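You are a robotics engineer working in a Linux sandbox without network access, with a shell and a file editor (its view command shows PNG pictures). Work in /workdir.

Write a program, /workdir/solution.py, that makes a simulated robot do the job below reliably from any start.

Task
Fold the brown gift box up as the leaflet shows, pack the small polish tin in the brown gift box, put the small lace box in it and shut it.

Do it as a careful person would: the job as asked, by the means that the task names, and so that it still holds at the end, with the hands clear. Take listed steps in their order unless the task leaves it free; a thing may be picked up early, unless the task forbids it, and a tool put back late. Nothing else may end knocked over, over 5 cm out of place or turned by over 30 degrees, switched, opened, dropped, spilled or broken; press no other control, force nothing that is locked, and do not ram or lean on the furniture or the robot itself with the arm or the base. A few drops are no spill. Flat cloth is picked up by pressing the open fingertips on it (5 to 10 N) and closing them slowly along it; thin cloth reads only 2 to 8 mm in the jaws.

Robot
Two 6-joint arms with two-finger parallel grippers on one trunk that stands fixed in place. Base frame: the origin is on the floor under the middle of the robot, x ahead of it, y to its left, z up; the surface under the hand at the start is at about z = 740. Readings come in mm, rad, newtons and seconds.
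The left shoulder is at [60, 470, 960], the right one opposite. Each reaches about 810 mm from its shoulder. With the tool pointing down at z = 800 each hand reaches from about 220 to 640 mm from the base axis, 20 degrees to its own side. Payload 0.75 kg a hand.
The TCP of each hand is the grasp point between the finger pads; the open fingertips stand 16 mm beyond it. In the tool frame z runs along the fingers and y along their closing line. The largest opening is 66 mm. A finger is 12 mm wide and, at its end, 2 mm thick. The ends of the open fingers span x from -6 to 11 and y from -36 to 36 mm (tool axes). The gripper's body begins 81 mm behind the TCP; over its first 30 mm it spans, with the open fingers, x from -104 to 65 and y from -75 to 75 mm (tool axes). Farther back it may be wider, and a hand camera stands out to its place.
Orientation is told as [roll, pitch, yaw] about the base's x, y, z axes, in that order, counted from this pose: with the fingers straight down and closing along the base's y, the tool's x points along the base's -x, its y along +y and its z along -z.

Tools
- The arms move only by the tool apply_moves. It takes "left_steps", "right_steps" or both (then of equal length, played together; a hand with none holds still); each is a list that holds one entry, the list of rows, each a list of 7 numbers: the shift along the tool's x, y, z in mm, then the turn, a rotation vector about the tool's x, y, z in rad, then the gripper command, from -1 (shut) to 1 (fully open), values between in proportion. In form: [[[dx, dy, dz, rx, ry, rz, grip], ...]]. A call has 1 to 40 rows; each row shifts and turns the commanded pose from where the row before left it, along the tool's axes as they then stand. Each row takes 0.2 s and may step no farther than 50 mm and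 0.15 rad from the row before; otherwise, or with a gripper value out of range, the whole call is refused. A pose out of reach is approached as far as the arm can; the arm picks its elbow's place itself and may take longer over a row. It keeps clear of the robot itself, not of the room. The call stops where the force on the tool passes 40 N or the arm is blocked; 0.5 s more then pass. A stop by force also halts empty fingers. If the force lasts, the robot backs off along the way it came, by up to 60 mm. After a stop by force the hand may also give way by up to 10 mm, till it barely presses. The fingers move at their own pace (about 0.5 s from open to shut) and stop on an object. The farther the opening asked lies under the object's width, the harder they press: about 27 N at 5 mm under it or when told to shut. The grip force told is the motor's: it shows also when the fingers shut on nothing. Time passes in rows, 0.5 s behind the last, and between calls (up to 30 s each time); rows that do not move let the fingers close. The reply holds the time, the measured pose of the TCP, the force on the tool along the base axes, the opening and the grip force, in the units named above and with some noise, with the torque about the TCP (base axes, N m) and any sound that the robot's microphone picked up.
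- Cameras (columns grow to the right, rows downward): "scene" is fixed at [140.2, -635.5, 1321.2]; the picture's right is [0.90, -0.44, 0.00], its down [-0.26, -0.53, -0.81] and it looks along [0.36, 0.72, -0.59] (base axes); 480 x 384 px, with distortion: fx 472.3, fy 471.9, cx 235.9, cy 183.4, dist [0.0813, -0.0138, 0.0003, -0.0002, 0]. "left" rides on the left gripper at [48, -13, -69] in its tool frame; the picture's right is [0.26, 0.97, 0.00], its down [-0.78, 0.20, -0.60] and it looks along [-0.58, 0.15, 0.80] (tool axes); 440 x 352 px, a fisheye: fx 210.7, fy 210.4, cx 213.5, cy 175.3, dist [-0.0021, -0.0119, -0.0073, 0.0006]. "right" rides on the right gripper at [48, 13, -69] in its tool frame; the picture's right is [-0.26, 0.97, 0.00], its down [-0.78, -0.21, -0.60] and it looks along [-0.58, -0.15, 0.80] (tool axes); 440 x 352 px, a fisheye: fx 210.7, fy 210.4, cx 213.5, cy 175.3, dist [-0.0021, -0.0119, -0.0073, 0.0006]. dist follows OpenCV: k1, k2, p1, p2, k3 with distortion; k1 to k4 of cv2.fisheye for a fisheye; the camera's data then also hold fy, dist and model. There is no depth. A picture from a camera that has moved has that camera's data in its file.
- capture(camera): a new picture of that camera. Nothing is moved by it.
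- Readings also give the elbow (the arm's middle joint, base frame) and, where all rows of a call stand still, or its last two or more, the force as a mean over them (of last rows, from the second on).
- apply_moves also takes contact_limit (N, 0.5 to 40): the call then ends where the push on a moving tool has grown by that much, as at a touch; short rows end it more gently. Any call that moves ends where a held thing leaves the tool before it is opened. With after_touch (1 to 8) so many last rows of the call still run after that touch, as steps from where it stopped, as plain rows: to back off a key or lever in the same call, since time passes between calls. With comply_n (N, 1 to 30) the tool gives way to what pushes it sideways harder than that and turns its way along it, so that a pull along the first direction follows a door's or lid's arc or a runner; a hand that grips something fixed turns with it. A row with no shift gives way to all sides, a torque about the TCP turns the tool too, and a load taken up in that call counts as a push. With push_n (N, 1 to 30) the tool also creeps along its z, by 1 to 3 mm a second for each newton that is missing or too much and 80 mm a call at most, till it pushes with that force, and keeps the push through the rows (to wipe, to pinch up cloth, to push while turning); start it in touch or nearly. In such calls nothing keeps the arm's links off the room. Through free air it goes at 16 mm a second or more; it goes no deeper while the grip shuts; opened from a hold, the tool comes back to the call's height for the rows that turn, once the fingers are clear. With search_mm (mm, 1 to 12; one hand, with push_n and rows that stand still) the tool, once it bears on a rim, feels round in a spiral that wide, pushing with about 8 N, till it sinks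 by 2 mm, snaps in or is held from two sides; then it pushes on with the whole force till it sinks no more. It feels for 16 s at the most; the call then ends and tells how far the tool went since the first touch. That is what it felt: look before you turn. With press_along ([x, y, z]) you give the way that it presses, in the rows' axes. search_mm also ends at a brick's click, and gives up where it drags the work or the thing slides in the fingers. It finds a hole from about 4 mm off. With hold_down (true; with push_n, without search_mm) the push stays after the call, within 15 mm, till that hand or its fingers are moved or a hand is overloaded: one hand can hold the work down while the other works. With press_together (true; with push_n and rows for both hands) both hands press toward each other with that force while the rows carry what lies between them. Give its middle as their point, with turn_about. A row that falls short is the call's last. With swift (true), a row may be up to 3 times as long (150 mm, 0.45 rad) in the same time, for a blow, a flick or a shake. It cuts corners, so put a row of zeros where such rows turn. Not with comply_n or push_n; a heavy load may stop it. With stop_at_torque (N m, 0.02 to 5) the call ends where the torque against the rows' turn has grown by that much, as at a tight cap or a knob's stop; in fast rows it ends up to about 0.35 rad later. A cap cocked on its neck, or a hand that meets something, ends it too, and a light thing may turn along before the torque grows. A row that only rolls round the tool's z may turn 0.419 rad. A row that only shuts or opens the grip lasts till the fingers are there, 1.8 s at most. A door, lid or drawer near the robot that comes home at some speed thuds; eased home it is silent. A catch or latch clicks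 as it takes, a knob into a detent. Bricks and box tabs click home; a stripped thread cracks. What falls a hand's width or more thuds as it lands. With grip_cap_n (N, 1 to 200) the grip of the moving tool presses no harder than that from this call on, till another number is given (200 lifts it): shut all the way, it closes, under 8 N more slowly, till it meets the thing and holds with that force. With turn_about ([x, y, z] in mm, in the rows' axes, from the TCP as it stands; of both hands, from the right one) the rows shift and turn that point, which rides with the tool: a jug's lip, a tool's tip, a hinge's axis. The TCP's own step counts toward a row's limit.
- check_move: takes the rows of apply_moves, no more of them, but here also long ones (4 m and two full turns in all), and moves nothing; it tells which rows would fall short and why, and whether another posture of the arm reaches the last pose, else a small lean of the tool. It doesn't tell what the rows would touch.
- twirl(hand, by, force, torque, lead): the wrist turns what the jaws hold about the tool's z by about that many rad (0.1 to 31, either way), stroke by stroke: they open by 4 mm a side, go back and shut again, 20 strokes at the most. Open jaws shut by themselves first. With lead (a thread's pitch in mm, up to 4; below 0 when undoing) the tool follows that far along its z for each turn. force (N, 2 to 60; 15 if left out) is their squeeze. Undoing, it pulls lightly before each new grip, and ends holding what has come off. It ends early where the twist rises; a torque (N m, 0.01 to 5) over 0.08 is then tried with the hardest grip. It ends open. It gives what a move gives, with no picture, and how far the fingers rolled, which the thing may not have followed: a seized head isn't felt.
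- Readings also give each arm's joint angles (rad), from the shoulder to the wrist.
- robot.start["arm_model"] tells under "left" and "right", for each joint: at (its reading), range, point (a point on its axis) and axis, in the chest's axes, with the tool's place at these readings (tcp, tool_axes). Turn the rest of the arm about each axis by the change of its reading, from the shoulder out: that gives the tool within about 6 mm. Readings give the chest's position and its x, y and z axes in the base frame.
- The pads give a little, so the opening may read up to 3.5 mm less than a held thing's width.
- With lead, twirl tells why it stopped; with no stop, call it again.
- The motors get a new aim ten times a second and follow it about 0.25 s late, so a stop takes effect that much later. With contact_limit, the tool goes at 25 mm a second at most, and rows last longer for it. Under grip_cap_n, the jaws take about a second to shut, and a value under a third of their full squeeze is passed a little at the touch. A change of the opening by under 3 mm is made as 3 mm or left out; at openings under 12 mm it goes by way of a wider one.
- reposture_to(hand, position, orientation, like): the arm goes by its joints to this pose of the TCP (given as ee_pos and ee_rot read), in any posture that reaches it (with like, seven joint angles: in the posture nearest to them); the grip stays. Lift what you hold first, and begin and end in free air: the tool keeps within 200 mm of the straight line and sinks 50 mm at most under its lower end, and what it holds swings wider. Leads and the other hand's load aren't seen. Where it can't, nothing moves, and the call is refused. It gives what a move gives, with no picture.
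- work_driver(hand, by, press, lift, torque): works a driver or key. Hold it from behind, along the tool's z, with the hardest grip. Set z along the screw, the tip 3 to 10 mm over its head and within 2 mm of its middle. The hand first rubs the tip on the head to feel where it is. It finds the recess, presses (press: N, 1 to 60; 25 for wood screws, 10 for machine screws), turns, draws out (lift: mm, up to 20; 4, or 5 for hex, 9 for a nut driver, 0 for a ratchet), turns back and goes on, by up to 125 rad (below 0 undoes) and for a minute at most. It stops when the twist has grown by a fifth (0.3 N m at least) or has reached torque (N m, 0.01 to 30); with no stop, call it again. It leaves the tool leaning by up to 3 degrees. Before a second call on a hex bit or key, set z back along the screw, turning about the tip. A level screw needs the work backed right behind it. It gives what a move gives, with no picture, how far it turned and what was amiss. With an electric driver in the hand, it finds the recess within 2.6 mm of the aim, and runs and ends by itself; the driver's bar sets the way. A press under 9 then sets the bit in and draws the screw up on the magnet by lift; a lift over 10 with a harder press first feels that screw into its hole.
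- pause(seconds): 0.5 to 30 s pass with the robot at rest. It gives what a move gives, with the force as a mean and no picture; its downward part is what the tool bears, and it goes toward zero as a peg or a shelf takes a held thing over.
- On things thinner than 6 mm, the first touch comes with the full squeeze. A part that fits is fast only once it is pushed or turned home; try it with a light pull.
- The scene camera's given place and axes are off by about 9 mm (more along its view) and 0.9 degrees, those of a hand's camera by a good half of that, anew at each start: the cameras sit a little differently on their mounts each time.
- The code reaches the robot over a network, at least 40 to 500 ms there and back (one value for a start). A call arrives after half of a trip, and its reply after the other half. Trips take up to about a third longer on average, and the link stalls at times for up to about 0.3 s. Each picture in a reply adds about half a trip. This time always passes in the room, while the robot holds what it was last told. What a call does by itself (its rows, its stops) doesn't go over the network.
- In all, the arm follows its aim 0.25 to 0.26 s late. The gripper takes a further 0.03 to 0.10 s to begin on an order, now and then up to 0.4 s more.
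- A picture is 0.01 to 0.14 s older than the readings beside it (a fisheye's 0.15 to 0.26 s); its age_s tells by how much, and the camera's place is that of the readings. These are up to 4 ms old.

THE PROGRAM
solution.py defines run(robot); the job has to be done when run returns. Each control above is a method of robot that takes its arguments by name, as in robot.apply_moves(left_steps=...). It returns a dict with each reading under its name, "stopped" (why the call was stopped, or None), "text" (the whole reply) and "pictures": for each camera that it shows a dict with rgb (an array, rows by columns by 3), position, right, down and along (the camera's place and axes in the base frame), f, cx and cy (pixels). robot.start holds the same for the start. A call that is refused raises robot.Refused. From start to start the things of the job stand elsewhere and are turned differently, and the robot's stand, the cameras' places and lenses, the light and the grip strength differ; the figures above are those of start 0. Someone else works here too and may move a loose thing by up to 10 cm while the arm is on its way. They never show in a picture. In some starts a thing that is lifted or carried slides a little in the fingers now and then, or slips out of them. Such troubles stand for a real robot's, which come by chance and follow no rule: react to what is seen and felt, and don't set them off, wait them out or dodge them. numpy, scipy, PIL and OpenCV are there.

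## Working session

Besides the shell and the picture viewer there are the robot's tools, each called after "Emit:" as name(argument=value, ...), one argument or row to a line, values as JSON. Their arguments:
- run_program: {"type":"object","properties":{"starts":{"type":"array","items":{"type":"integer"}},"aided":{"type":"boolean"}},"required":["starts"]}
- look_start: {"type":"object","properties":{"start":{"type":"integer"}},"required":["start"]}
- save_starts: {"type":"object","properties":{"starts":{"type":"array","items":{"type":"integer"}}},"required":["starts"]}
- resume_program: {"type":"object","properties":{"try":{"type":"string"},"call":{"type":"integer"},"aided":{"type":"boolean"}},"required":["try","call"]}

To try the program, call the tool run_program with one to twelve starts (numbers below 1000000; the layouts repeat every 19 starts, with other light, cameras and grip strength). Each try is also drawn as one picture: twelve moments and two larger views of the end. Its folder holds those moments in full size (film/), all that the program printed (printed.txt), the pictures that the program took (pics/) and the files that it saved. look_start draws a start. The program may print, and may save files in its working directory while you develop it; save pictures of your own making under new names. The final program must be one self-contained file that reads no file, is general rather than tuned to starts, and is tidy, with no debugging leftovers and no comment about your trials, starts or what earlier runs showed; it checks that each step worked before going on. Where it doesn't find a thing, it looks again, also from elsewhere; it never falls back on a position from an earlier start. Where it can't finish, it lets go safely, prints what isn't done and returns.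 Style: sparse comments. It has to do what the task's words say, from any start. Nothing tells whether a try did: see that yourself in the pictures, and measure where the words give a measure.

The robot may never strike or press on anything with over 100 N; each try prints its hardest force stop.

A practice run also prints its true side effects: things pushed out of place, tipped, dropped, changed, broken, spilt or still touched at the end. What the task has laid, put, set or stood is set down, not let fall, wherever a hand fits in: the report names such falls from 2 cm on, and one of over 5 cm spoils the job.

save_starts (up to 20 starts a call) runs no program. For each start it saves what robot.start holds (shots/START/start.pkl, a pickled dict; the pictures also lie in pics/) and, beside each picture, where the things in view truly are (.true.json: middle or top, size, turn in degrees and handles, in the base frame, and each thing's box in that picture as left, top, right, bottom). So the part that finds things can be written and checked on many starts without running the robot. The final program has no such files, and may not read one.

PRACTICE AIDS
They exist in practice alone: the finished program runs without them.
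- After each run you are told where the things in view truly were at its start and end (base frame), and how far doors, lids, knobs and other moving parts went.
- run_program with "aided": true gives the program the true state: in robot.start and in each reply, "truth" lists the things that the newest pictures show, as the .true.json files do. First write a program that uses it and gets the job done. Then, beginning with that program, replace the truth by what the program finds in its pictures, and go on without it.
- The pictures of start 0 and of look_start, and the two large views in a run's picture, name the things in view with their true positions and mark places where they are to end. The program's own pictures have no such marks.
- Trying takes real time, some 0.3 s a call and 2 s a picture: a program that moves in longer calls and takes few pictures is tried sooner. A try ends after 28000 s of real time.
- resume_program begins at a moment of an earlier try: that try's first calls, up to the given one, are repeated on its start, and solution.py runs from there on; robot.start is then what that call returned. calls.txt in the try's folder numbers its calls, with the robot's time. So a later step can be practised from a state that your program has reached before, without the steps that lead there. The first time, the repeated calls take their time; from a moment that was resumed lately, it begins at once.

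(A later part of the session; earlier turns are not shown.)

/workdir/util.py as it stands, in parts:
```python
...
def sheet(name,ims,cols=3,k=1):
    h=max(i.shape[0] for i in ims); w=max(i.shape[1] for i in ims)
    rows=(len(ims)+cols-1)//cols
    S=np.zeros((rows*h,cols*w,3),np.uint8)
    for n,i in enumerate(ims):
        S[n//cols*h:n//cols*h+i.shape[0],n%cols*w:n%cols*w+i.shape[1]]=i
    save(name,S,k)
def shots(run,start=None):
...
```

View /workdir/runs/076_start160/film.png

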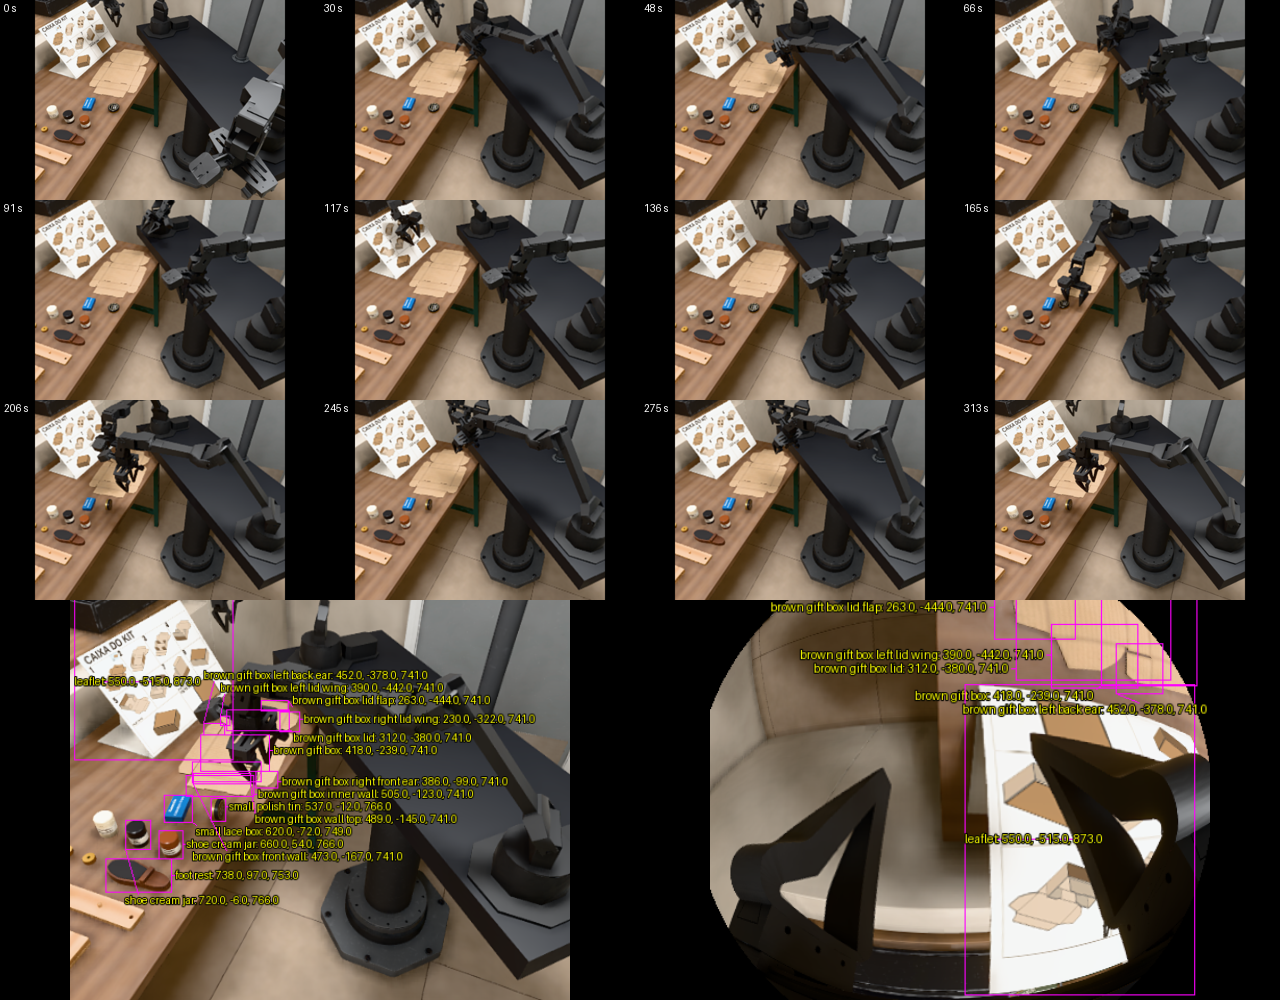

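```bash
cd /workdir; sed -n 38,50p runs/076_start160/calls.txt | cut -c1-260; ls runs/076_start160/pics | head -30; head -c 1500 runs/076_start160/forces.txt; echo; for s in 141 149 168 179 187; do echo "-- $s"; grep -n -E "^[0-9]+ (tin|lace box) |spot|gripped|set down|TROUBLE" runs/076_start$s/log.txt | cut -c1-190; done
```

```text
38 145.0 s apply_moves
39 156.3 s apply_moves
40 162.6 s apply_moves
41 162.7 s capture
42 165.1 s apply_moves
43 166.0 s apply_moves
44 166.8 s apply_moves
45 169.1 s apply_moves
46 174.3 s apply_moves
47 178.4 s apply_moves
48 179.9 s apply_moves
49 180.9 s apply_moves
50 181.8 s reposture_to
000_left.json
000_left.png
000_right.json
000_right.png
000_scene.json
000_scene.png
005_left.json
005_left.png
007_left.json
007_left.png
010_left.json
010_left.png
013_left.json
013_left.png
016_left.json
016_left.png
018_left.json
018_left.png
021_left.json
021_left.png
024_left.json
024_left.png
029_right.json
029_right.png
032_right.json
032_right.png
035_right.json
035_right.png
038_right.json
038_right.png
42 right 570 576 576 0.0 17.1 carry
43 right 576 576 576 0.0 17.4 trim
44 right 576 576 576 0.0 19.1 trim
45 right 576 576 576 0.0 22.2 carry
46 right 576 576 576 0.0 6.6 carry
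47 right 576 577 577 0.0 5.3 retreat

-- 141
8:40 tin right 9.6 [-90. 320. 150.  24.] | 
9:43 spot tin [518.5   5.4 740. ] 0.95 | #17 true [519.   4. 749.] yaw -115.0
10:48 gripped 52.0 | 
11:54 set down 52.0 | 
12:57 spot tin [ 296.5 -548.2  740. ] 1.0 | #18 true [ 296. -549.  749.] yaw 138.0
14:61 lace box right 19.7 [-200. -160.  210.   40.] | 
15:63 spot lace box [617.5 -70.6 740. ] 0.91 Re[-3  2 -2] | #21 true [620. -72. 749.] yaw -119.0
16:68 gripped 41.1 Re[-4  1 -1] | 
17:73 set down 41.1 | 
18:76 spot lace box [ 677.7 -230.6  740. ] 0.98 | #22 true [ 678. -231.  749.] yaw 174.0
34:106 lace box right 9.6 [-90. 370. 330. -24.] | 
35:108 spot lace box [ 677.7 -230.6  740. ] 0.98 | #30 true [ 678. -231.  749.] yaw 174.0
36:113 gripped 41.1 Le[3 0 3] | 
37:120 set down 41.1 Le[3 0 6] | 
38:123 spot lace box [ 348.7 -477.2  740. ] 0.98 Le[3 0 7] | #31 true [ 349. -479.  749.] yaw 117.0
130:436 tin right 1.9 [-37.   3. 180.   0.] Le[-3  2  2] Re[-5 -4 -7] | 
131:438 spot tin [ 296.5 -548.2  740. ] 0.92 Le[-3  3  4] | #77 true [ 296. -549.  749.] yaw 138.0
132:443 gripped 52.1 Le[-3  3  6] Re[-8  1 -4] | lfe=90
134:452 set down 52.1 Le[-3  3  9] | 
135:455 spot tin [ 291.2 -242.2  742.8] 0.69 Le[-3  3 10] Re[1 4 2] | #80 true [ 291. -243.  752.] yaw 145.0
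141:468 lace box right 2.7 [ 31.   3. 270.   0.] Re[-6  1 -3] | 
142:470 spot lace box [ 348.7 -477.2  740. ] 0.98 Re[-3  2  2] | #85 true [ 349. -479.  749.] yaw 117.0
143:475 gripped 41.0 Re[-4 -1 -2] | 
145:483 set down 41.0 | 
146:486 spot lace box [ 352.4 -268.7  742.8] 0.98 Re[4 5 5] | #88 true [ 353. -271.  752.] yaw 63.0
-- 149
7:38 tin right 3.1 [-200.  230.  120.   -8.] | 
8:41 spot tin [442.8  10.  740. ] 0.98 | #16 true [449.   9. 749.] yaw -134.0
9:46 gripped 53.0 Re[ 0  1 -6] | 
10:52 set down 53.0 | 
11:55 spot tin [ 354.7 -506.   740. ] 1.0 Le[3 0 2] | #17 true [ 364. -507.  749.] yaw -131.0
13:59 lace box right 15.3 [-280.  250.  330.   40.] Re[-25   1 -15] | 
14:62 spot lace box [524.8  59.  740. ] 0.93 | #20 true [533.  60. 749.] yaw -125.0
15:66 gripped 41.5 Re[ 0 -5  3] | 
16:74 set down 41.5 Le[3 1 2] Re[-2 -2  3] | 
17:77 spot lace box [ 409.2 -570.3  740. ] 0.95 Le[3 1 3] | #21 true [ 418. -571.  749.] yaw -116.0
130:438 tin right 2.0 [-37.   3.   0.   0.] | 
131:440 spot tin [ 354.7 -507.   740. ] 0.93 Re[ 2  2 -2] | #76 true [ 364. -507.  749.] yaw -131.0
132:444 gripped 52.4 Le[0 2 3] | 
134:453 set down 52.4 Le[0 2 6] | 
135:456 spot tin [442.6 -72.9 742.8] 0.71 Le[0 2 6] Re[ 0 -1  3] | #79 true [449. -73. 752.] yaw -142.0
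141:469 lace box right 2.4 [-31.   3. 270.   0.] | 
142:471 spot lace box [ 409.2 -570.3  740. ] 0.98 | #84 true [ 418. -571.  749.] yaw -116.0
143:476 gripped 41.2 | 
145:485 set down 41.3 Le[-2  3 -2] Re[ 3 -2 14] | 
146:488 spot lace box [ 449.9 -137.4  742.8] 0.85 Le[-2  2 -2] Re[3 1 2] | #87 true [ 451. -137.  771.] yaw 10.0
-- 168
7:40 tin right 3.0 [-200.  230.  120.   -8.] | 
8:43 spot tin [443.2   9.5 740. ] 0.95 | #16 true [449.   9. 749.] yaw -134.0
9:48 gripped 52.8 | 
10:55 set down 52.8 | 
11:58 spot tin [ 355.2 -507.5  740. ] 1.0 Le[3 1 2] | #17 true [ 365. -508.  749.] yaw -131.0
13:62 lace box right 14.9 [-280.  220.  300.   40.] Re[-24  -2 -12] | 
14:65 spot lace box [525.2  53.5 740. ] 0.87 | #20 true [533.  60. 749.] yaw -125.0
15:70 gripped 41.2 | 
16:77 set down 41.6 Re[-3  0  2] | 
17:80 spot lace box [ 409.4 -571.9  740. ] 0.93 | #21 true [ 419. -569.  749.] yaw -117.0
131:452 tin right 2.1 [-37.   3.   0.   0.] Le[ 3 -3  0] Re[-2  2 -3] | 
132:454 spot tin [ 356.2 -509.5  740. ] 0.98 Le[ 4 -3  0] Re[ 5  7 -3] | #78 true [ 365. -508.  749.] yaw -131.0
133:459 gripped 52.8 Le[ 4 -2  1] Re[ 3 -1 -3] | 
135:468 set down 52.8 Le[ 4 -2  4] | 
136:471 spot tin [444.4 -59.5 742.8] 0.69 Le[ 4 -2  4] Re[ 1 -1  5] | #81 true [450. -58. 752.] yaw -141.0
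142:484 lace box right 2.4 [-31.   3. 270.   0.] Le[ 7 -3 -3] | 
143:486 spot lace box [ 409.4 -570.9  740. ] 0.98 Le[ 5 -3 -2] Re[2 6 0] | #86 true [ 419. -569.  749.] yaw -117.0
144:491 gripped 41.2 Le[ 5 -3 -3] Re[ 1  6 -4] | 
145:493 TROUBLE stopped in row 9 (right hand): the held thing left the tool; the commanded pose is now the measured one | 
148:504 lace box right 2.3 [-31.   3. 270.   0.] Le[ 1 -3 -2] Re[-1  5 -4] | 
149:506 spot lace box [ 410.1 -568.4  740. ] 0.98 Le[ 0 -3 -3] Re[-1  4 -4] | #90 true [ 420. -569.  749.] yaw -118.0
150:511 gripped 41.2 Le[ 0 -2 -3] Re[ 2  2 -3] | 
152:520 set down 41.2 Le[ 0 -2 -5] Re[-2 -2 13] | 
153:523 spot lace box [ 468.4 -133.4  742.8] 0.91 Le[ 0 -2 -5] Re[-1 -2  7] | #93 true [ 470. -130.  771.] yaw 14.0
-- 179
8:40 tin right 9.8 [-90. 320. 150.  24.] | 
9:43 spot tin [517.6   7.1 740. ] 0.98 | #17 true [519.   4. 749.] yaw -115.0
10:48 gripped 52.1 | 
11:55 set down 52.1 | 
12:58 spot tin [ 296.4 -548.4  740. ] 1.0 | #18 true [ 295. -549.  749.] yaw 138.0
14:62 lace box right 19.6 [-200. -160.  210.   40.] Le[ 0 -4 -2] | 
15:64 spot lace box [619.6 -67.9 740. ] 0.97 | #21 true [620. -72. 749.] yaw -119.0
16:69 gripped 41.2 | 
17:75 set down 41.2 Le[-1 -2 -4] Re[ 1 -5  3] | 
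18:78 spot lace box [ 674.1 -229.4  740. ] 0.97 Le[-1 -1 -4] | #22 true [ 673. -230.  749.] yaw 173.0
34:111 lace box right 9.2 [-80. 360. 150.  24.] Re[ 1 -1  5] | 
35:113 spot lace box [ 673.1 -229.4  740. ] 0.98 | #30 true [ 673. -230.  749.] yaw 173.0
36:118 gripped 41.4 | 
37:125 set down 41.4 Le[2 0 6] Re[-3 -2  1] | 
38:128 spot lace box [ 348.8 -455.3  740. ] 0.98 Le[3 0 7] | #31 true [ 348. -456.  749.] yaw 116.0
117:404 TROUBLE stopped in row 6 (right hand): the force on the tool passed its limit at 40 N (the readings are from after the | iw=91 rfe=93
121:425 TROUBLE stopped in row 5 (right hand): the force on the tool passed its limit at 54 N (the readings are from after the | iw=91 rfe=93
125:446 TROUBLE stopped in row 4 (right hand): the force on the tool passed its limit at 47 N (the readings are from after the | iw=91 rfe=93
129:467 TROUBLE stopped in row 4 (right hand): the force on the tool passed its limit at 46 N (the readings are from after the | iw=91 rfe=93
151:551 tin right 1.8 [-37.   3. 180.   0.] Re[-3  2 -3] | 
152:553 spot tin [ 295.4 -548.4  740. ] 1.0 Re[-2  4 -3] | #97 true [ 295. -549.  749.] yaw 138.0
153:558 gripped 52.6 | 
155:567 set down 52.6 | 
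156:570 spot tin [ 530.8 -225.7  742.8] 1.0 | #100 true [ 530. -228.  752.] yaw 110.0
160:574 lace box right 9.9 [ 31.   3. 270.  24.] | 
161:577 spot lace box [ 348.8 -455.3  740. ] 0.98 Le[-2  4 -2] | #103 true [ 348. -456.  749.] yaw 116.0
162:581 gripped 41.2 Le[-2  5 -2] Re[ 3 -2 -1] | 
164:589 set down 41.2 Le[-2  6 -2] Re[4 0 1] | 
165:592 spot lace box [ 571.9 -172.5  742.8] 0.97 Le[-3  6 -1] Re[2 0 6] | #106 true [ 571. -174.  752.] yaw 144.0
-- 187
7:38 tin right 3.2 [-210.  230.  120.   -8.] | 
8:41 spot tin [443.4   8.9 740. ] 0.97 | #16 true [449.   9. 749.] yaw -134.0
9:44 gripped 53.0 Re[ 2  1 -4] | 
10:49 set down 53.0 | 
11:52 spot tin [ 361.4 -515.4  740. ] 1.0 | #17 true [ 370. -515.  749.] yaw -131.0
13:56 lace box right 15.8 [-280.  220.  300.   40.] Re[-25  -3 -13] | 
14:59 spot lace box [527.4  55.9 740. ] 0.96 | #20 true [533.  60. 749.] yaw -125.0
15:62 gripped 41.3 | 
16:69 set down 41.5 | 
17:72 spot lace box [ 281.  -483.6  740. ] 0.97 | #21 true [ 292. -485.  749.] yaw -57.0
29:95 TROUBLE stopped in row 5 (right hand): the force on the tool passed its limit at 44 N (the readings are from after the | 
35:120 TROUBLE stopped in row 5 (right hand): the force on the tool passed its limit at 40 N (the readings are from after the | 
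41:145 TROUBLE stopped in row 5 (right hand): the force on the tool passed its limit at 40 N (the readings are from after the | 
47:168 TROUBLE stopped in row 5 (right hand): the force on the tool passed its limit at 44 N (the readings are from after the | 
56:203 TROUBLE stopped in row 5 (right hand): the force on the tool passed its limit at 40 N (the readings are from after the | 
62:226 TROUBLE stopped in row 5 (right hand): the force on the tool passed its limit at 40 N (the readings are from after the | 
68:249 TROUBLE stopped in row 5 (right hand): the force on the tool passed its limit at 40 N (the readings are from after the | 
171:597 tin right 2.6 [37.  3.  0.  0.] Le[2 3 0] Re[-4  1  2] | 
172:600 spot tin [ 360.4 -515.4  740. ] 0.97 Le[ 1  3 -2] | #109 true [ 370. -515.  749.] yaw -131.0
173:604 gripped 0.0 Le[ 3  3 -2] | 
174:604 TROUBLE the tin is not in the jaws Le[ 3  3 -2] | 
177:615 tin right 4.6 [37.  3.  0.  0.] Le[-3  4  2] | 
178:618 spot tin [ 365.4 -568.4  740. ] 0.99 Le[0 4 0] | #113 true [ 374. -568.  749.] yaw -130.0
179:623 gripped 53.0 Le[1 4 0] | 
181:632 set down 53.0 Le[2 4 1] Re[-2  3 -3] | 
182:635 spot tin [408.2 -22.9 742.8] 0.68 Le[2 3 1] | #116 true [414. -22. 752.] yaw -128.0
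189:648 lace box right 6.0 [-31.   3. 270.   0.] | 
190:650 spot lace box [ 282.  -483.6  740. ] 0.98 | #121 true [ 292. -485.  749.] yaw -57.0
191:655 gripped 41.0 Le[1 3 2] | 
193:664 set down 41.0 Le[1 3 4] Re[-2  3 -3] | 
194:667 spot lace box [433.5 -80.2 742.8] 0.98 Le[1 3 5] Re[ 1 -1  6] | #124 true [440. -80. 752.] yaw 34.0
```

```bash
cd /workdir; sed -n 126,165p runs/076_start149/log.txt | cut -c1-200; ls runs/076_start149/pics | tail -42 | grep png | tr '\n' ' '; cat util.py | head -40
```

```text
== packing the tin call 429 t=0 cpu=467
429 search 350 [433. -35. 110.] 6.5 | 
429 shift left [433. -35. 110.] 0.1 | 
438 fit 2 () 0.73 3457 722.0 | #75 d(-7 -2 -0.5) wt:94/85 iw:99/94 | x=439 y=-34 yaw=111
438 tin right 2.0 [-37.   3.   0.   0.] | 
440 spot tin [ 354.7 -507.   740. ] 0.93 Re[ 2  2 -2] | #76 true [ 364. -507.  749.] yaw -131.0
444 gripped 52.4 Le[0 2 3] | 
448 fit 2 () 0.64 3218 377.0 | #78 d(-7 -1 -0.1) wt:95/85 iw:99/94 | rlw=100
453 set down 52.4 Le[0 2 6] | 
456 spot tin [442.6 -72.9 742.8] 0.71 Le[0 2 6] Re[ 0 -1  3] | #79 true [449. -73. 752.] yaw -142.0
460 fit 2 () 0.74 3446 707.0 | #81 d(-7 -2 -0.4) wt:94/85 iw:99/94 | rlw=98
== packing the lace box call 460 t=0 cpu=544
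460 search 64 [ 442. -110.   98.] 5.5 Le[-1  2  7] | 
460 shift right [ 442. -110.   98.] 1.3 Le[-1  2  7] | 
469 fit 2 () 0.72 3576 715.0 | #83 d(-8 -2 -0.3) wt:94/85 iw:99/94 | x=447 y=-109 yaw=99
469 lace box right 2.4 [-31.   3. 270.   0.] | 
471 spot lace box [ 409.2 -570.3  740. ] 0.98 | #84 true [ 418. -571.  749.] yaw -116.0
476 gripped 41.2 | 
480 fit 2 () 0.64 3865 250.0 | #86 d(-7 1 -0.3) wt:94/85 iw:99/94 | rlw=102
485 set down 41.3 Le[-2  3 -2] Re[ 3 -2 14] | 
488 spot lace box [ 449.9 -137.4  742.8] 0.85 Le[-2  2 -2] Re[3 1 2] | #87 true [ 451. -137.  771.] yaw 10.0
492 fit 2 () 0.74 3563 685.0 | #89 d(-8 -1 -0.1) wt:94/85 iw:99/94 | rlw=98
== shutting the box call 492 t=0 cpu=551
492 search 5 [470.  10. 151.] 5.6 | 
492 shift right [470.  10. 151.] 0.6 | 
502 fit 2 () 0.76 2983 780.0 | #91 d(-8 -2 -0.3) wt:95/85 iw:99/94 | x=477 y=11 yaw=151
502 do shut right 2.2 | 
510 half 2.0 Le[-3 -3  5] Re[-4  2 -2] | x=480 yaw=154 bw=91 lid=55
512 scores 655 | #92 d(-9 -1 -2.9) wt:95/85 iw:99/94 | rfe=92
519 tucked -0.6 -2.8 Le[-1 -3  4] | bw=83 lid=66 lf=104 rfe=90 rbe=89
521 down 0.7 -0.4 | lf=117
522 down 0.8 1.4 | lid=70 lf=120
523 down -0.4 1.6 | lid=75
524 down -0.0 2.2 Re[-3  0 -2] | lid=82 lf=93
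526 out Le[-1  1  3] Re[-2  3 -5] | lid=85 rfe=92
527 dwelt Le[-3  0  9] Re[-1  5 -8] | lid=87
533 fit 2 () 0.88 1643 516.0 | #95 d(-8 -3 -0.3) wt:94/85 iw:98/94 lf:74/91 | rfe=90 llw=98
533 do latch right 0.9 Le[1 2 3] Re[-3  2  0] | 
538 front Le[2 2 6] | llw=96
540 bear Le[2 2 7] Re[ 2  3 -5] | y=7 lid=94 lf=86
505_right.png 513_right.png 516_left.png 517_right.png 526_left.png 527_right.png 529_right.png 537_left.png 538_right.png 546_right.png 549_left.png 550_right.png 560_left.png 561_right.png 571_left.png 579_left.png 592_left.png 593_right.png 605_left.png 606_right.png 607_scene.png import numpy as np, cv2, pickle, json
from PIL import Image
def load(s): return pickle.load(open(f'/workdir/shots/{s}/start.pkl','rb'))
def truth(s):
    out={}
    for c in ('scene','left','right'):
        for t in json.load(open(f'/workdir/shots/{s}/pics/000_{c}.true.json'))['things']:
            out.setdefault(t['name'],t)
    return out
def save(name,img,k=1):
    if k!=1: img=cv2.resize(img,None,fx=k,fy=k,interpolation=cv2.INTER_CUBIC)
    Image.fromarray(img).save(f'/workdir/v/{name}.png')
def sheet(name,ims,cols=3,k=1):
    h=max(i.shape[0] for i in ims); w=max(i.shape[1] for i in ims)
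    rows=(len(ims)+cols-1)//cols
    S=np.zeros((rows*h,cols*w,3),np.uint8)
    for n,i in enumerate(ims):
        S[n//cols*h:n//cols*h+i.shape[0],n%cols*w:n%cols*w+i.shape[1]]=i
    save(name,S,k)
def shots(run,start=None):
    import glob
    d=sorted(glob.glob(f'/workdir/runs/{run:03d}_start{"*" if start is None else start}'))[0]
    out=[]
    with open(d+'/shots.pkl','rb') as f:
        while True:
            try: x=pickle.load(f)
            except EOFError: return out
            out+=x if isinstance(x,list) else [x]
```

```bash
cd /workdir; python3 - <<'E'
from util import *
S=shots(76,149); print(type(S[0]), S[0].keys() if isinstance(S[0],dict) else [type(x) for x in S[0]])
def rgb(s):
    p=s if isinstance(s,dict) else [x for x in s if isinstance(x,dict) and 'rgb' in x][0]
    return np.asarray(p['rgb'] if 'rgb' in p else p['picture']['rgb'])
ims=[rgb(S[k]) for k in (84,85,86,87,88,89,90,91,92)]
sheet('a',ims,3,1)
E
```

```text
<class 'dict'> dict_keys(['cam', 'pic', 'q', 'w', 'truth', 'prior', 'n', 'errors'])Traceback (most recent call last):
  File "<stdin>", line 6, in <module>
  File "<stdin>", line 5, in rgb
KeyError: 'picture'
```

View /workdir/v/a.png

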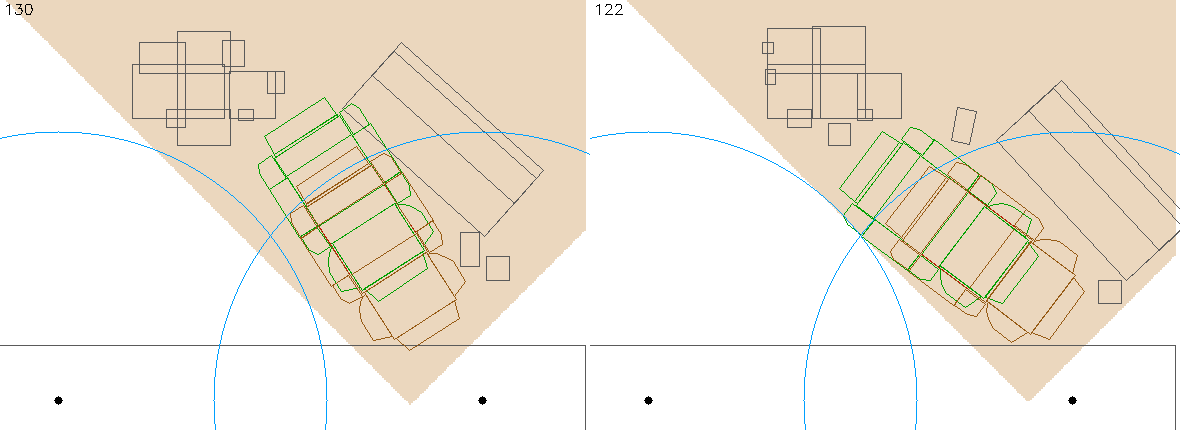

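```bash
cd /workdir; cat >> util.py <<'E'
def showshots(run,start,ks,cols=3,k=1):
    S=shots(run,start); ims=[]
    for i in ks:
        im=np.ascontiguousarray(np.asarray(S[i]['pic']['rgb'])); cv2.putText(im,f"{start} #{i} {S[i]['cam']}",(3,14),0,.5,(255,255,0),1); ims.append(im)
    sheet('a',ims,cols,k)
E
python3 -c "
from util import *
showshots(76,149,(79,86,87,88,89,92))"
```

```text
(no output)
```

View /workdir/v/a.png

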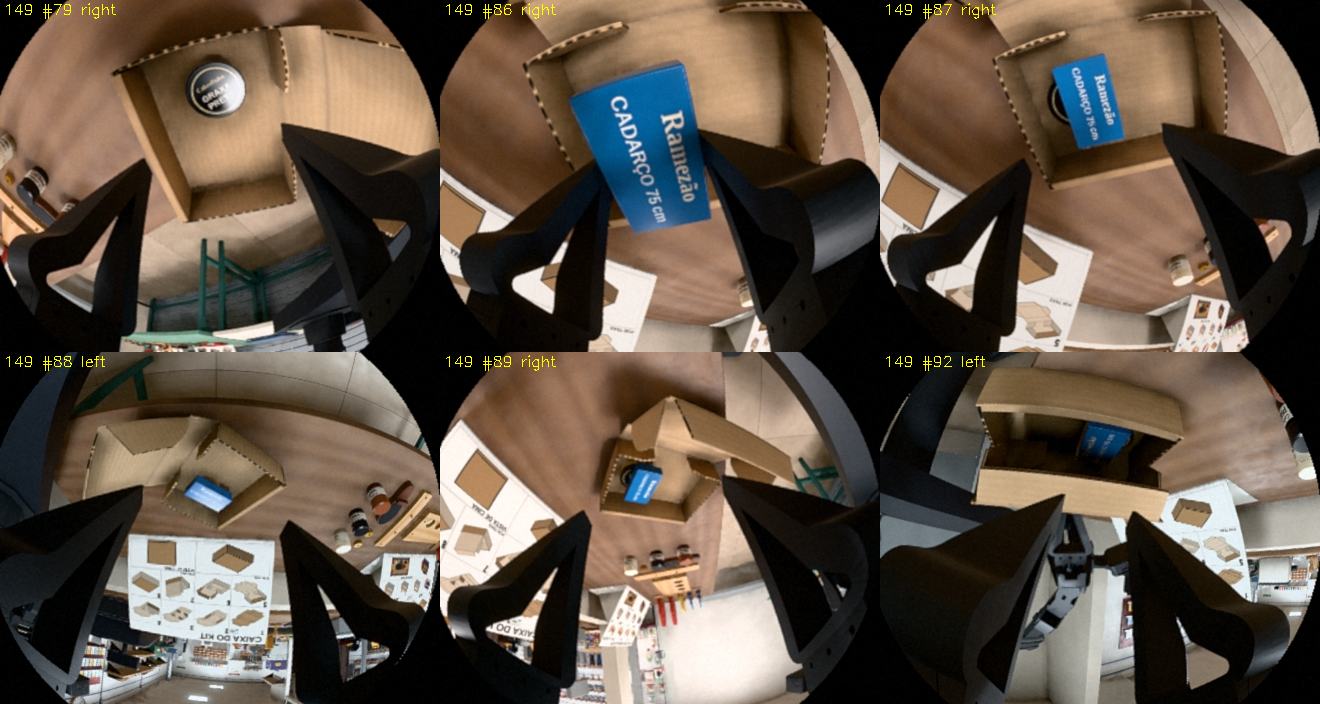

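```bash
cd /workdir; python3 - <<'E'
from util import *
import glob
F=sorted(glob.glob('runs/076_start160/film/*.png')); print(F)
ims=[np.array(Image.open(F[k]).convert('RGB')) for k in (6,7,8)]
print(ims[0].shape)
h,w=ims[0].shape[:2]
ims=[cv2.resize(i[int(h*.35):int(h*.72),int(w*.12):int(w*.48)],(440,352),interpolation=cv2.INTER_CUBIC) for i in ims]
S=shots(76,160); ims+=[np.asarray(S[k]['pic']['rgb']) for k in (16,19,20)]
sheet('a',ims,3,1)
E
grep -h -B3 -A6 "not in the jaws\|not where it was" runs/075_start*/log.txt | grep -E "spot|gripped|locate|TROUBLE" | cut -c1-150; grep -n "forces.txt" -B3 -A8 dev.py | head -40
```

```text
['runs/076_start160/film/00_0s.png', 'runs/076_start160/film/01_30s.png', 'runs/076_start160/film/02_48s.png', 'runs/076_start160/film/03_66s.png', 'runs/076_start160/film/04_91s.png', 'runs/076_start160/film/05_117s.png', 'runs/076_start160/film/06_136s.png', 'runs/076_start160/film/07_165s.png', 'runs/076_start160/film/08_206s.png', 'runs/076_start160/film/09_245s.png', 'runs/076_start160/film/10_275s.png', 'runs/076_start160/film/11_313s.png']
(400, 640, 3)
354 spot tin [361.4 318.5 740. ] 0.79 Le[4 1 0] Re[-3  4 -2] | #58 true [360. 317. 749.] yaw -43.0
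358 gripped 0.0 Le[ 3  0 -3] Re[-3  4 -1] | 
358 TROUBLE the tin is not in the jaws Le[ 3  0 -3] Re[-3  4 -1] | 
369 locate tin [436.4 325.5 740. ] [0.92] Re[-2  4 -1] | #61 true [437. 324. 749.] yaw -46.0
371 spot tin [437.4 325.5 740. ] 0.96 Le[-5 -1 -1] Re[-2  4  0] | #62 true [437. 324. 749.] yaw -46.0
376 gripped 52.4 Le[ 2  6 -3] Re[-3  3 -1] | 
376 spot lace box [474.5 318.  740. ] 0.98 | #68 true [478. 315. 749.] yaw -120.0
381 gripped 0.0 Le[ 2  2 -4] | 
381 TROUBLE the lace box is not in the jaws Le[ 2  2 -4] | 
392 locate lace box [465.5 255.  740. ] [0.98] Re[-1  3 -3] | #71 true [467. 252. 749.] yaw -118.0
394 spot lace box [464.5 254.  740. ] 0.98 | #72 true [467. 252. 749.] yaw -118.0
399 gripped 41.0 | 
58-            for h,way in rows.items():
59-                a=s.arm[h]; L=[a.links(w[0]) for w in way]; low=[norm(l[3][3]-a.shoulder) for l in L if l[0][2]<TABLE+60]
60-                if low:
61:                    with open('forces.txt','a') as f: print(s.robot.n,h,round(min(low)),round(low[-1]),round(max(low)),round(norm(way[-1][2]),1),round(norm(s.robot.last.get(h+'_ft_force',0)),1),[x.name for x in traceback.extract_stack()[-5:-1] if x.name not in('move','grip','send')][-1],file=f)
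62-        if s.verbose and not DRY:
63-            f=[x.name for x in traceback.extract_stack()[-4:-1]]
64-            s.note(' ',[x for x in f if x not in('move',)][-1],*[h[0].upper()+str((s.box.axes().T@(s.arm[h].tip()[0]-s.box.at([0,0,0]))).round().astype(int))+'w%.0f'%s.arm[h].opening for h in rows])
65-        if DRY:
66-            for h in rows:
67-                c=clearance(s.balls_of(h),s.fixtures()[:4],s.balls_of(OTHER[h]))
68-                if c<0: print(s.robot.n,'TIGHT',h,round(float(c)),round(float(clearance(s.balls_of(h),s.fixtures()[:4]))))
69-        return r
```

View /workdir/v/a.png

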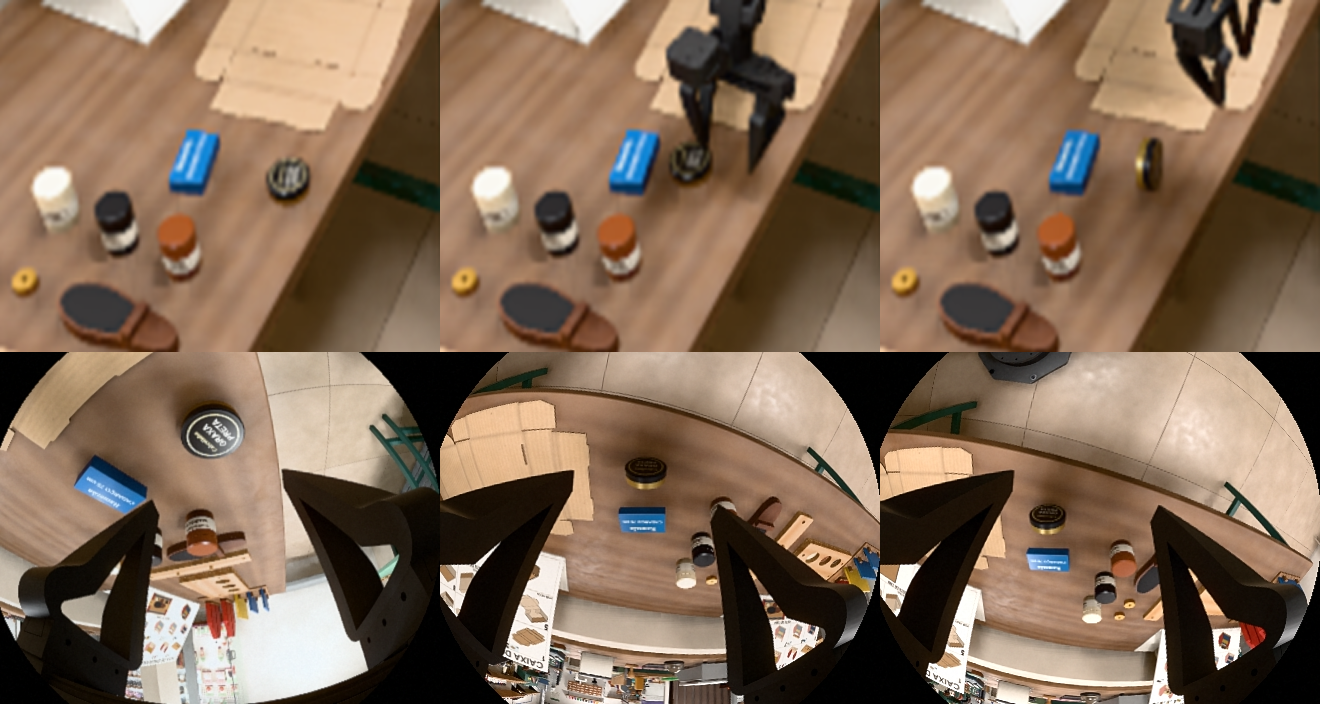

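```bash
cd /workdir; sed -n 17,82p runs/076_start187/log.txt | cut -c1-170; grep -E "lift_lid|feel_table|push" runs/076_start187/forces.txt | head -40
```

```text
72 spot lace box [ 281.  -483.6  740. ] 0.97 | #21 true [ 292. -485.  749.] yaw -57.0
76 fit 2 () 0.94 1466 709.0 | #23 d(-6 -3 -0.5)  | 
== raising the lid call 76 t=0 cpu=55
76 ease 39.9 Le[ 2  0 -3] | 
76 push right [ 557. -107.] 7.0 Le[ 2  0 -3] | 
80 table -1.0 Le[ 1  1 -3] Re[-2 -6  0] | 
81 pushed Le[ 1  1 -4] | x=548 y=-84 yaw=129
87 fit 2 () 0.94 1541 757.0 | #25 d(-7 -2 -0.3)  | 
87 ease 4.1 Re[ 0  3 -4] | 
87 do lift_lid right 2.5 Re[ 0  3 -4] | 
92 fit 1 () 0.94 421 193.0 | #26 d(-7 -2 -0.6)  | x=545 y=-80
94 table -0.4 Le[ 6  2 -2] Re[-3  5  1] | 
95 TROUBLE stopped in row 5 (right hand): the force on the tool passed its limit at 44 N (the readings are from after the | 
104 fit 2 () 0.94 1345 606.0 | #28 d(-6 -2 -0.3)  | 
110 fit 4 () 0.95 2977 1444.0 | #30 d(-6 -2 -0.3)  | 
110 do lift_lid right 2.4 Re[ 1  3 -3] | 
115 fit 1 () 0.93 399 184.0 | #31 d(-10 -1 0.1)  | x=542 y=-76
119 table -0.7 Le[ 7 -1 -2] Re[-3  6  0] | 
120 TROUBLE stopped in row 5 (right hand): the force on the tool passed its limit at 40 N (the readings are from after the | 
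129 fit 2 () 0.95 1290 591.0 | #33 d(-6 -2 -0.2)  | 
135 fit 4 () 0.93 2532 1131.0 | #35 d(-6 -2 -0.3)  | 
135 do lift_lid right 2.3 Re[ 1  2 -4] | 
140 fit 1 () 0.92 485 246.0 | #36 d(-6 -3 -0.5)  | x=540 y=-73
144 table -1.0 Le[ 5  0 -1] Re[-2  8  0] | 
145 TROUBLE stopped in row 5 (right hand): the force on the tool passed its limit at 40 N (the readings are from after the | 
154 fit 2 () 0.93 1264 563.0 | #38 d(-6 -2 -0.3)  | 
160 fit 4 () 0.93 2504 1134.0 | #40 d(-6 -2 -0.2)  | 
160 do lift_lid right 2.2 Re[ 1  4 -4] | 
165 fit 1 () 0.88 494 246.0 | #41 d(-6 -3 -0.4)  | x=537 y=-70
167 table -0.8 Le[ 5  1 -1] Re[-3  7  0] | 
168 TROUBLE stopped in row 5 (right hand): the force on the tool passed its limit at 44 N (the readings are from after the | 
177 fit 2 () 0.92 1218 544.0 | #43 d(-6 -2 -0.1)  | 
183 fit 4 () 0.94 2368 1079.0 | #45 d(-6 -2 -0.2)  | 
183 INSIST it did not take Re[ 1  4 -4] | 
193 fit 2 () 0.94 1335 654.0 | #47 d(-7 -2 -0.3)  | 
193 ease 3.8 | 
193 do lift_lid right 2.2 | 
198 fit 1 () 0.75 491 191.0 | #48 d(-6 -3 -0.3)  | x=535 y=-67
202 table -0.6 Le[ 6  0 -1] Re[-3  4  0] | 
203 TROUBLE stopped in row 5 (right hand): the force on the tool passed its limit at 40 N (the readings are from after the | 
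212 fit 2 () 0.91 1218 530.0 | #50 d(-6 -2 -0.3)  | 
218 fit 4 () 0.93 2410 1099.0 | #52 d(-6 -2 -0.4)  | 
218 do lift_lid right 2.1 | 
223 fit 1 () 0.83 529 239.0 | #53 d(-6 -3 -0.4)  | x=533 y=-65
225 table -0.7 Le[ 6  1 -1] Re[-2  3  0] | 
226 TROUBLE stopped in row 5 (right hand): the force on the tool passed its limit at 40 N (the readings are from after the | 
235 fit 2 () 0.89 1044 434.0 | #55 d(-6 -2 -0.1)  | 
241 fit 4 () 0.92 2235 960.0 | #57 d(-6 -2 -0.2)  | 
241 do lift_lid right 2.1 | 
246 fit 1 () 0.86 493 241.0 | #58 d(-6 -2 -0.3)  | y=-62
248 table -0.7 Le[ 6  1 -1] Re[-2  4  0] | 
249 TROUBLE stopped in row 5 (right hand): the force on the tool passed its limit at 40 N (the readings are from after the | 
258 fit 2 () 0.87 967 378.0 | #60 d(-5 -2 -0.4)  | 
264 fit 4 () 0.93 2068 884.0 | #62 d(-6 -2 -0.3)  | 
264 do lift_lid right 2.1 | 
269 fit 1 () 0.77 534 223.0 | #63 d(-6 -3 -0.4)  | x=528 y=-59
271 table -0.6 Le[ 5  1 -1] Re[-1  5  0] | 
272 touch [ 0.8 -0.4  1. ] Le[ 5  0 -1] | 
273 top Le[ 6 -1 -1] Re[ 2  3 -2] | lid=52 lf=6
279 fit 2 () 0.91 1347 630.0 | #65 d(-6 -2 -0.5)  | y=-59 lid=17 lf=1
== making room for the sides call 279 t=0 cpu=131
== folding up the left side call 279 t=0 cpu=131
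279 search 1 [433. -28. 135.] 3.1 | 
279 shift right [433. -28. 135.] 2.3 | 
288 fit 2 () 0.85 1170 462.0 | #67 d(-6 -2 -0.5)  | x=443 y=-29 yaw=135 lf=10
288 do crease right 1.8 | 
78 right 319 319 333 0.0 3.1 push
80 right 320 322 322 6.0 27.9 feel_table
81 right 322 482 482 2.8 15.0 push
82 right 474 474 478 0.0 11.9 push
93 right 328 329 329 0.0 6.5 lift_lid
94 right 328 328 329 6.0 22.3 feel_table
95 right 328 338 338 7.6 8.5 lift_lid
116 right 328 329 329 0.0 7.1 lift_lid
119 right 328 329 329 6.0 24.9 feel_table
120 right 329 338 338 7.6 9.8 lift_lid
141 right 329 329 329 0.0 6.3 lift_lid
144 right 329 329 329 6.0 24.6 feel_table
145 right 329 338 338 7.6 5.2 lift_lid
166 right 330 330 330 0.0 6.0 lift_lid
167 right 330 330 330 6.0 23.2 feel_table
168 right 330 339 339 7.6 8.2 lift_lid
199 right 331 332 332 0.0 6.9 lift_lid
202 right 331 331 332 6.0 18.9 feel_table
203 right 331 341 341 7.6 9.1 lift_lid
224 right 332 333 333 0.0 7.0 lift_lid
225 right 332 332 333 6.0 17.7 feel_table
226 right 332 342 342 7.6 9.3 lift_lid
247 right 333 334 334 0.0 7.7 lift_lid
248 right 334 334 334 6.0 23.5 feel_table
249 right 334 343 343 7.6 10.4 lift_lid
270 right 334 335 335 0.0 6.6 lift_lid
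271 right 335 335 335 6.0 22.0 feel_table
272 right 335 344 344 7.6 23.4 lift_lid
273 right 344 355 355 7.0 15.9 lift_lid
```

```bash
cd /workdir; sed -n 104,150p runs/076_start179/log.txt | cut -c1-170; awk '$1>395 && $1<410' runs/076_start179/forces.txt; for s in 141 149 168 179; do echo "-- $s"; awk '/raising the lid/{f=1} /folding up the left/{f=0} f' runs/076_start$s/log.txt | cut -c1-150 | head -14;  grep -E "lift_lid|feel_table|push" runs/076_start$s/forces.txt | tr '\n' ';'; echo; done
```

```text
358 fit 1 () 0.82 1033 448.0 | #63 d(0 1 -0.1) wt:96/88 | 
363 top Re[-3 -4 -1] | rlw=154
371 fit 2 () 0.78 2852 804.0 | #65 d(-1 1 0.2) wt:94/88 iw:87/91 | rock=-0 lid=15 rfe=90 rlw=94
== folding the lid flap call 371 t=0 cpu=319
371 search 144 [ 570. -165.   83.] 7.7 Le[0 0 6] Re[ 0 -2  6] | 
371 shift right [ 570. -165.   83.] 0.1 Le[0 0 6] Re[ 0 -2  6] | 
380 fit 2 () 0.84 2726 863.0 | #67 d(-1 2 0.1) wt:93/88 | x=570 y=-174 yaw=83 iw=86
380 do crease left 2.1 Re[ 0 -2  5] | 
387 held Le[ 0  0 -5] | x=575 y=-179 rock=11 iw=91 lid=12 lf=50 rfe=93
392 top | lf=114
399 fit 2 () 0.85 3317 1078.0 | #69 d(-0 2 0.1) wt:93/88 | rock=-0 iw=86 lid=15 lf=57 rfe=90
== folding the left lid wing call 399 t=0 cpu=346
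399 do crease right 2.3 Re[ 0 -1  5] | 
404 TROUBLE stopped in row 6 (right hand): the force on the tool passed its limit at 40 N (the readings are from after the | iw=91 rfe=93
414 fit 2 () 0.85 3080 1012.0 | #71 d(-0 2 0.1) wt:93/88 | iw=86 rfe=90
420 fit 4 () 0.82 6327 1784.0 | #73 d(-0 2 0.0) wt:93/88 | 
420 do crease right 2.3 Le[ 4 -3  2] | 
425 TROUBLE stopped in row 5 (right hand): the force on the tool passed its limit at 54 N (the readings are from after the | iw=91 rfe=93
435 fit 2 () 0.85 3071 996.0 | #75 d(0 2 0.2) wt:93/88 | iw=85 rfe=90
441 fit 4 () 0.81 6386 1772.0 | #77 d(0 1 0.0) wt:94/88 | 
441 do crease right 2.3 Le[ 5 -2  3] | 
446 TROUBLE stopped in row 4 (right hand): the force on the tool passed its limit at 47 N (the readings are from after the | iw=91 rfe=93
456 fit 2 () 0.84 3057 909.0 | #79 d(-0 2 0.1) wt:94/88 | iw=85 rfe=90
462 fit 4 () 0.82 6354 1701.0 | #81 d(-0 2 0.0) wt:94/88 | 
462 do crease right 2.3 Le[ 6 -2  3] | 
467 TROUBLE stopped in row 4 (right hand): the force on the tool passed its limit at 46 N (the readings are from after the | iw=91 rfe=93
477 fit 2 () 0.84 3115 1005.0 | #83 d(-0 2 0.1) wt:94/88 | iw=84 rfe=90
483 fit 4 () 0.82 6484 1782.0 | #85 d(-0 2 0.0) wt:94/88 | 
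483 INSIST it did not take Le[ 7 -1  2] Re[-3  1 -2] | 
493 fit 2 () 0.85 3120 1004.0 | #87 d(-0 2 0.2) wt:95/88 | 
493 do crease right 2.3 Le[ 4 -2 -3] Re[-3  2 -5] | 
501 held Le[ 5  1 -1] | y=-175 rock=11 iw=91 lid=13 rfe=93 llw=19
502 fit 1 () 0.85 1254 513.0 | #88 d(1 3 0.3) wt:95/88 iw:84/91 | 
507 top Le[ 7  2 -1] | llw=154
515 fit 2 () 0.82 3573 1056.0 | #90 d(0 1 -0.0) wt:95/88 llw:73/95 | rock=-0 iw=84 lid=15 rfe=90 llw=95
521 fit 4 () 0.80 7062 1697.0 | #92 d(0 1 -0.1) wt:95/88 | 
== raising the back wall call 521 t=1634 cpu=399
521 search 72 [ 555. -195.   54.] 7.6 Le[ 5 -2  3] Re[ 0  2 -4] | 
521 shift right [ 555. -195.   54.] 0.0 Le[ 5 -2  3] Re[ 0  2 -4] | 
530 fit 2 () 0.85 3441 1085.0 | #94 d(0 2 -0.1) wt:95/88 iw:84/91 | x=554 y=-199 yaw=53 iw=91 rfe=93
530 do raise_back right 2.1 Le[ 5  0 -1] Re[-1  4 -2] | 
537 held 2.1 Le[ 3  2 -1] Re[-2  3 -2] | x=552 lid=1 lf=54
538 top Le[ 3  3 -1] Re[ 0  8 -2] | x=511 y=-189 yaw=55 z=-41 rock=57 roll=14 bw=88
540 lid Le[ 3  4 -1] Re[-1  6 -4] | x=543 y=-213 yaw=51 z=-29 rock=78 roll=5 bw=55 lid=31 rs=90
544 free Le[2 1 9] | x=574 y=-215 rock=63 roll=1 bw=50 lid=12 rfe=90
551 fit 2 () 0.81 2841 845.0 | #96 d(1 2 -0.1) wt:95/88 iw:83/91 | x=553 y=-200 z=0 rock=-0 bw=42 rfe=93
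== packing the tin call 551 t=0 cpu=413
401 right 288 290 290 0.0 7.8 crease
402 right 290 290 290 0.0 4.2 trim
403 right 290 290 290 0.0 5.1 trim
404 right 292 305 305 0.0 2.8 crease
405 right 301 301 301 0.0 7.1 retreat
406 right 286 286 298 0.0 6.6 retreat
-- 141
== raising the lid call 80 t=0 cpu=55
80 ease 41.0 | 
80 push right [ 476. -123.] 7.9 | 
84 table -0.2 Le[-1  3 -6] Re[-1 -4  1] | 
85 pushed Le[-1  3 -7] | x=477 y=-122 yaw=146
91 fit 2 () 0.87 1460 590.0 | #26 d(-1 1 0.1)  | 
91 ease 5.3 Le[ 2 -2  2] | 
91 do lift_lid right 4.2 Le[ 2 -2  2] | 
96 fit 1 () 0.87 654 293.0 | #27 d(-0 1 -0.1)  | x=474 y=-117
98 table -0.0 Le[ 7 -2 -1] | 
99 touch [-3.2 -0.6  0.6] Le[ 7 -2 -1] | 
100 top Le[ 7 -4 -1] Re[-5  0 -1] | y=-114 lid=52 lf=10
106 fit 2 () 0.89 1570 704.0 | #29 d(-1 0 -0.1)  | x=477 y=-118 lid=17 lf=1
== making room for the sides call 106 t=0 cpu=84
82 right 316 316 325 0.0 4.8 push;84 right 316 318 318 6.0 23.1 feel_table;85 right 318 413 413 2.8 19.5 push;86 right 407 407 411 0.0 10.2 push;97 right 333 333 338 0.0 4.6 lift_lid;98 right 333 333 333 6.0 23.0 feel_table;99 right 333 340 340 7.6 25.6 lift_lid;100 right 340 346 346 7.0 19.6 lift_lid;
-- 149
== raising the lid call 81 t=0 cpu=55
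81 ease 39.8 | 
81 push right [ 556. -105.] 6.9 | 
86 table -0.6 Re[-3 -6  0] | 
87 pushed Re[-1 -4  1] | x=558 y=-94 yaw=127
93 fit 2 () 0.97 1369 650.0 | #25 d(-7 -1 -0.2)  | 
93 ease 4.4 Re[-1  2 -4] | 
93 do lift_lid right 2.8 Re[-1  2 -4] | 
98 fit 1 () 0.94 416 184.0 | #26 d(-9 -1 -0.3)  | x=555 y=-91
100 table -0.6 Le[ 9  0 -3] Re[-2  5  0] | 
101 touch [ 0.  -1.7  1.2] Le[ 9  0 -3] |  Fr=31@101
102 top Le[10 -2 -3] | y=-86 lid=52 lf=6
108 fit 2 () 0.97 1559 775.0 | #28 d(-7 -1 -0.3)  | y=-89 lid=18 lf=1
== making room for the sides call 108 t=0 cpu=64
83 right 319 319 333 0.0 3.8 push;86 right 320 322 322 6.0 26.8 feel_table;87 right 322 481 481 2.8 15.0 push;88 right 474 474 479 0.0 11.5 push;99 right 330 331 331 0.0 6.9 lift_lid;100 right 331 331 331 6.0 29.0 feel_table;101 right 331 340 340 7.6 31.3 lift_lid;102 right 340 351 351 7.0 16.9 lift_lid;
-- 168
== raising the lid call 84 t=0 cpu=53
84 ease 39.9 | 
84 push right [ 556. -106.] 6.9 | 
89 table -1.1 Re[-3 -7  0] | 
90 pushed Re[-2 -5  1] | x=558 y=-92 yaw=127
96 fit 2 () 0.91 1476 696.0 | #25 d(-7 -3 -0.3)  | 
96 ease 4.4 | 
96 do lift_lid right 2.8 | 
101 fit 1 () 0.88 428 186.0 | #26 d(-6 -2 -0.3)  | x=554 y=-88
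105 table -0.9 Le[ 7  2 -1] Re[-1  4  0] | 
106 touch [-0.2 -0.7  0.9] Le[ 7  1 -1] | 
107 top Le[ 8 -1 -1] | y=-82 lid=52 lf=8
113 fit 2 () 0.90 1499 687.0 | #28 d(-7 -3 -0.1)  | y=-86 lid=18 lf=1
== making room for the sides call 113 t=0 cpu=62
86 right 319 319 333 0.0 3.7 push;89 right 319 322 322 6.0 23.5 feel_table;90 right 322 481 481 2.8 14.1 push;91 right 473 473 477 0.0 11.6 push;102 right 330 332 332 0.0 7.6 lift_lid;105 right 332 332 332 6.0 15.7 feel_table;106 right 332 341 341 7.6 25.4 lift_lid;107 right 341 352 352 7.0 14.9 lift_lid;
-- 179
== raising the lid call 82 t=0 cpu=54
82 ease 40.9 Le[ 0 -2 -5] | 
82 push right [ 477. -122.] 7.9 Le[ 0 -2 -5] | 
87 table -0.0 Le[ 1  1 -6] Re[-4 -6  1] | 
88 pushed Le[ 1  1 -6] Re[-1 -7  2] | x=478 y=-117 yaw=146
94 fit 2 () 0.95 1471 756.0 | #26 d(-1 2 0.1)  | 
94 ease 5.0 | 
94 do lift_lid right 3.9 | 
99 fit 1 () 0.96 273 146.0 | #27 d(0 1 0.1)  | x=475 y=-112 Fl=32@97
103 table 0.0 Le[ 5 -2 -1] | 
104 touch [-4.2 -1.5  0.6] Le[ 6 -2 -1] Re[-4 -1  1] | 
105 top Le[ 6 -4 -1] Re[-5 -1  0] | y=-109 lid=52 lf=7
111 fit 2 () 0.96 1503 801.0 | #29 d(-0 2 -0.1)  | y=-113 lid=18 lf=1
== making room for the sides call 111 t=0 cpu=81
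84 right 317 317 326 0.0 4.2 push;87 right 317 318 318 6.0 18.7 feel_table;88 right 318 413 413 2.8 9.4 push;89 right 407 407 411 0.0 12.2 push;100 right 314 314 318 0.0 4.2 lift_lid;103 right 314 314 314 6.0 24.3 feel_table;104 right 314 321 321 7.6 24.9 lift_lid;105 right 321 330 330 7.0 14.7 lift_lid;
```

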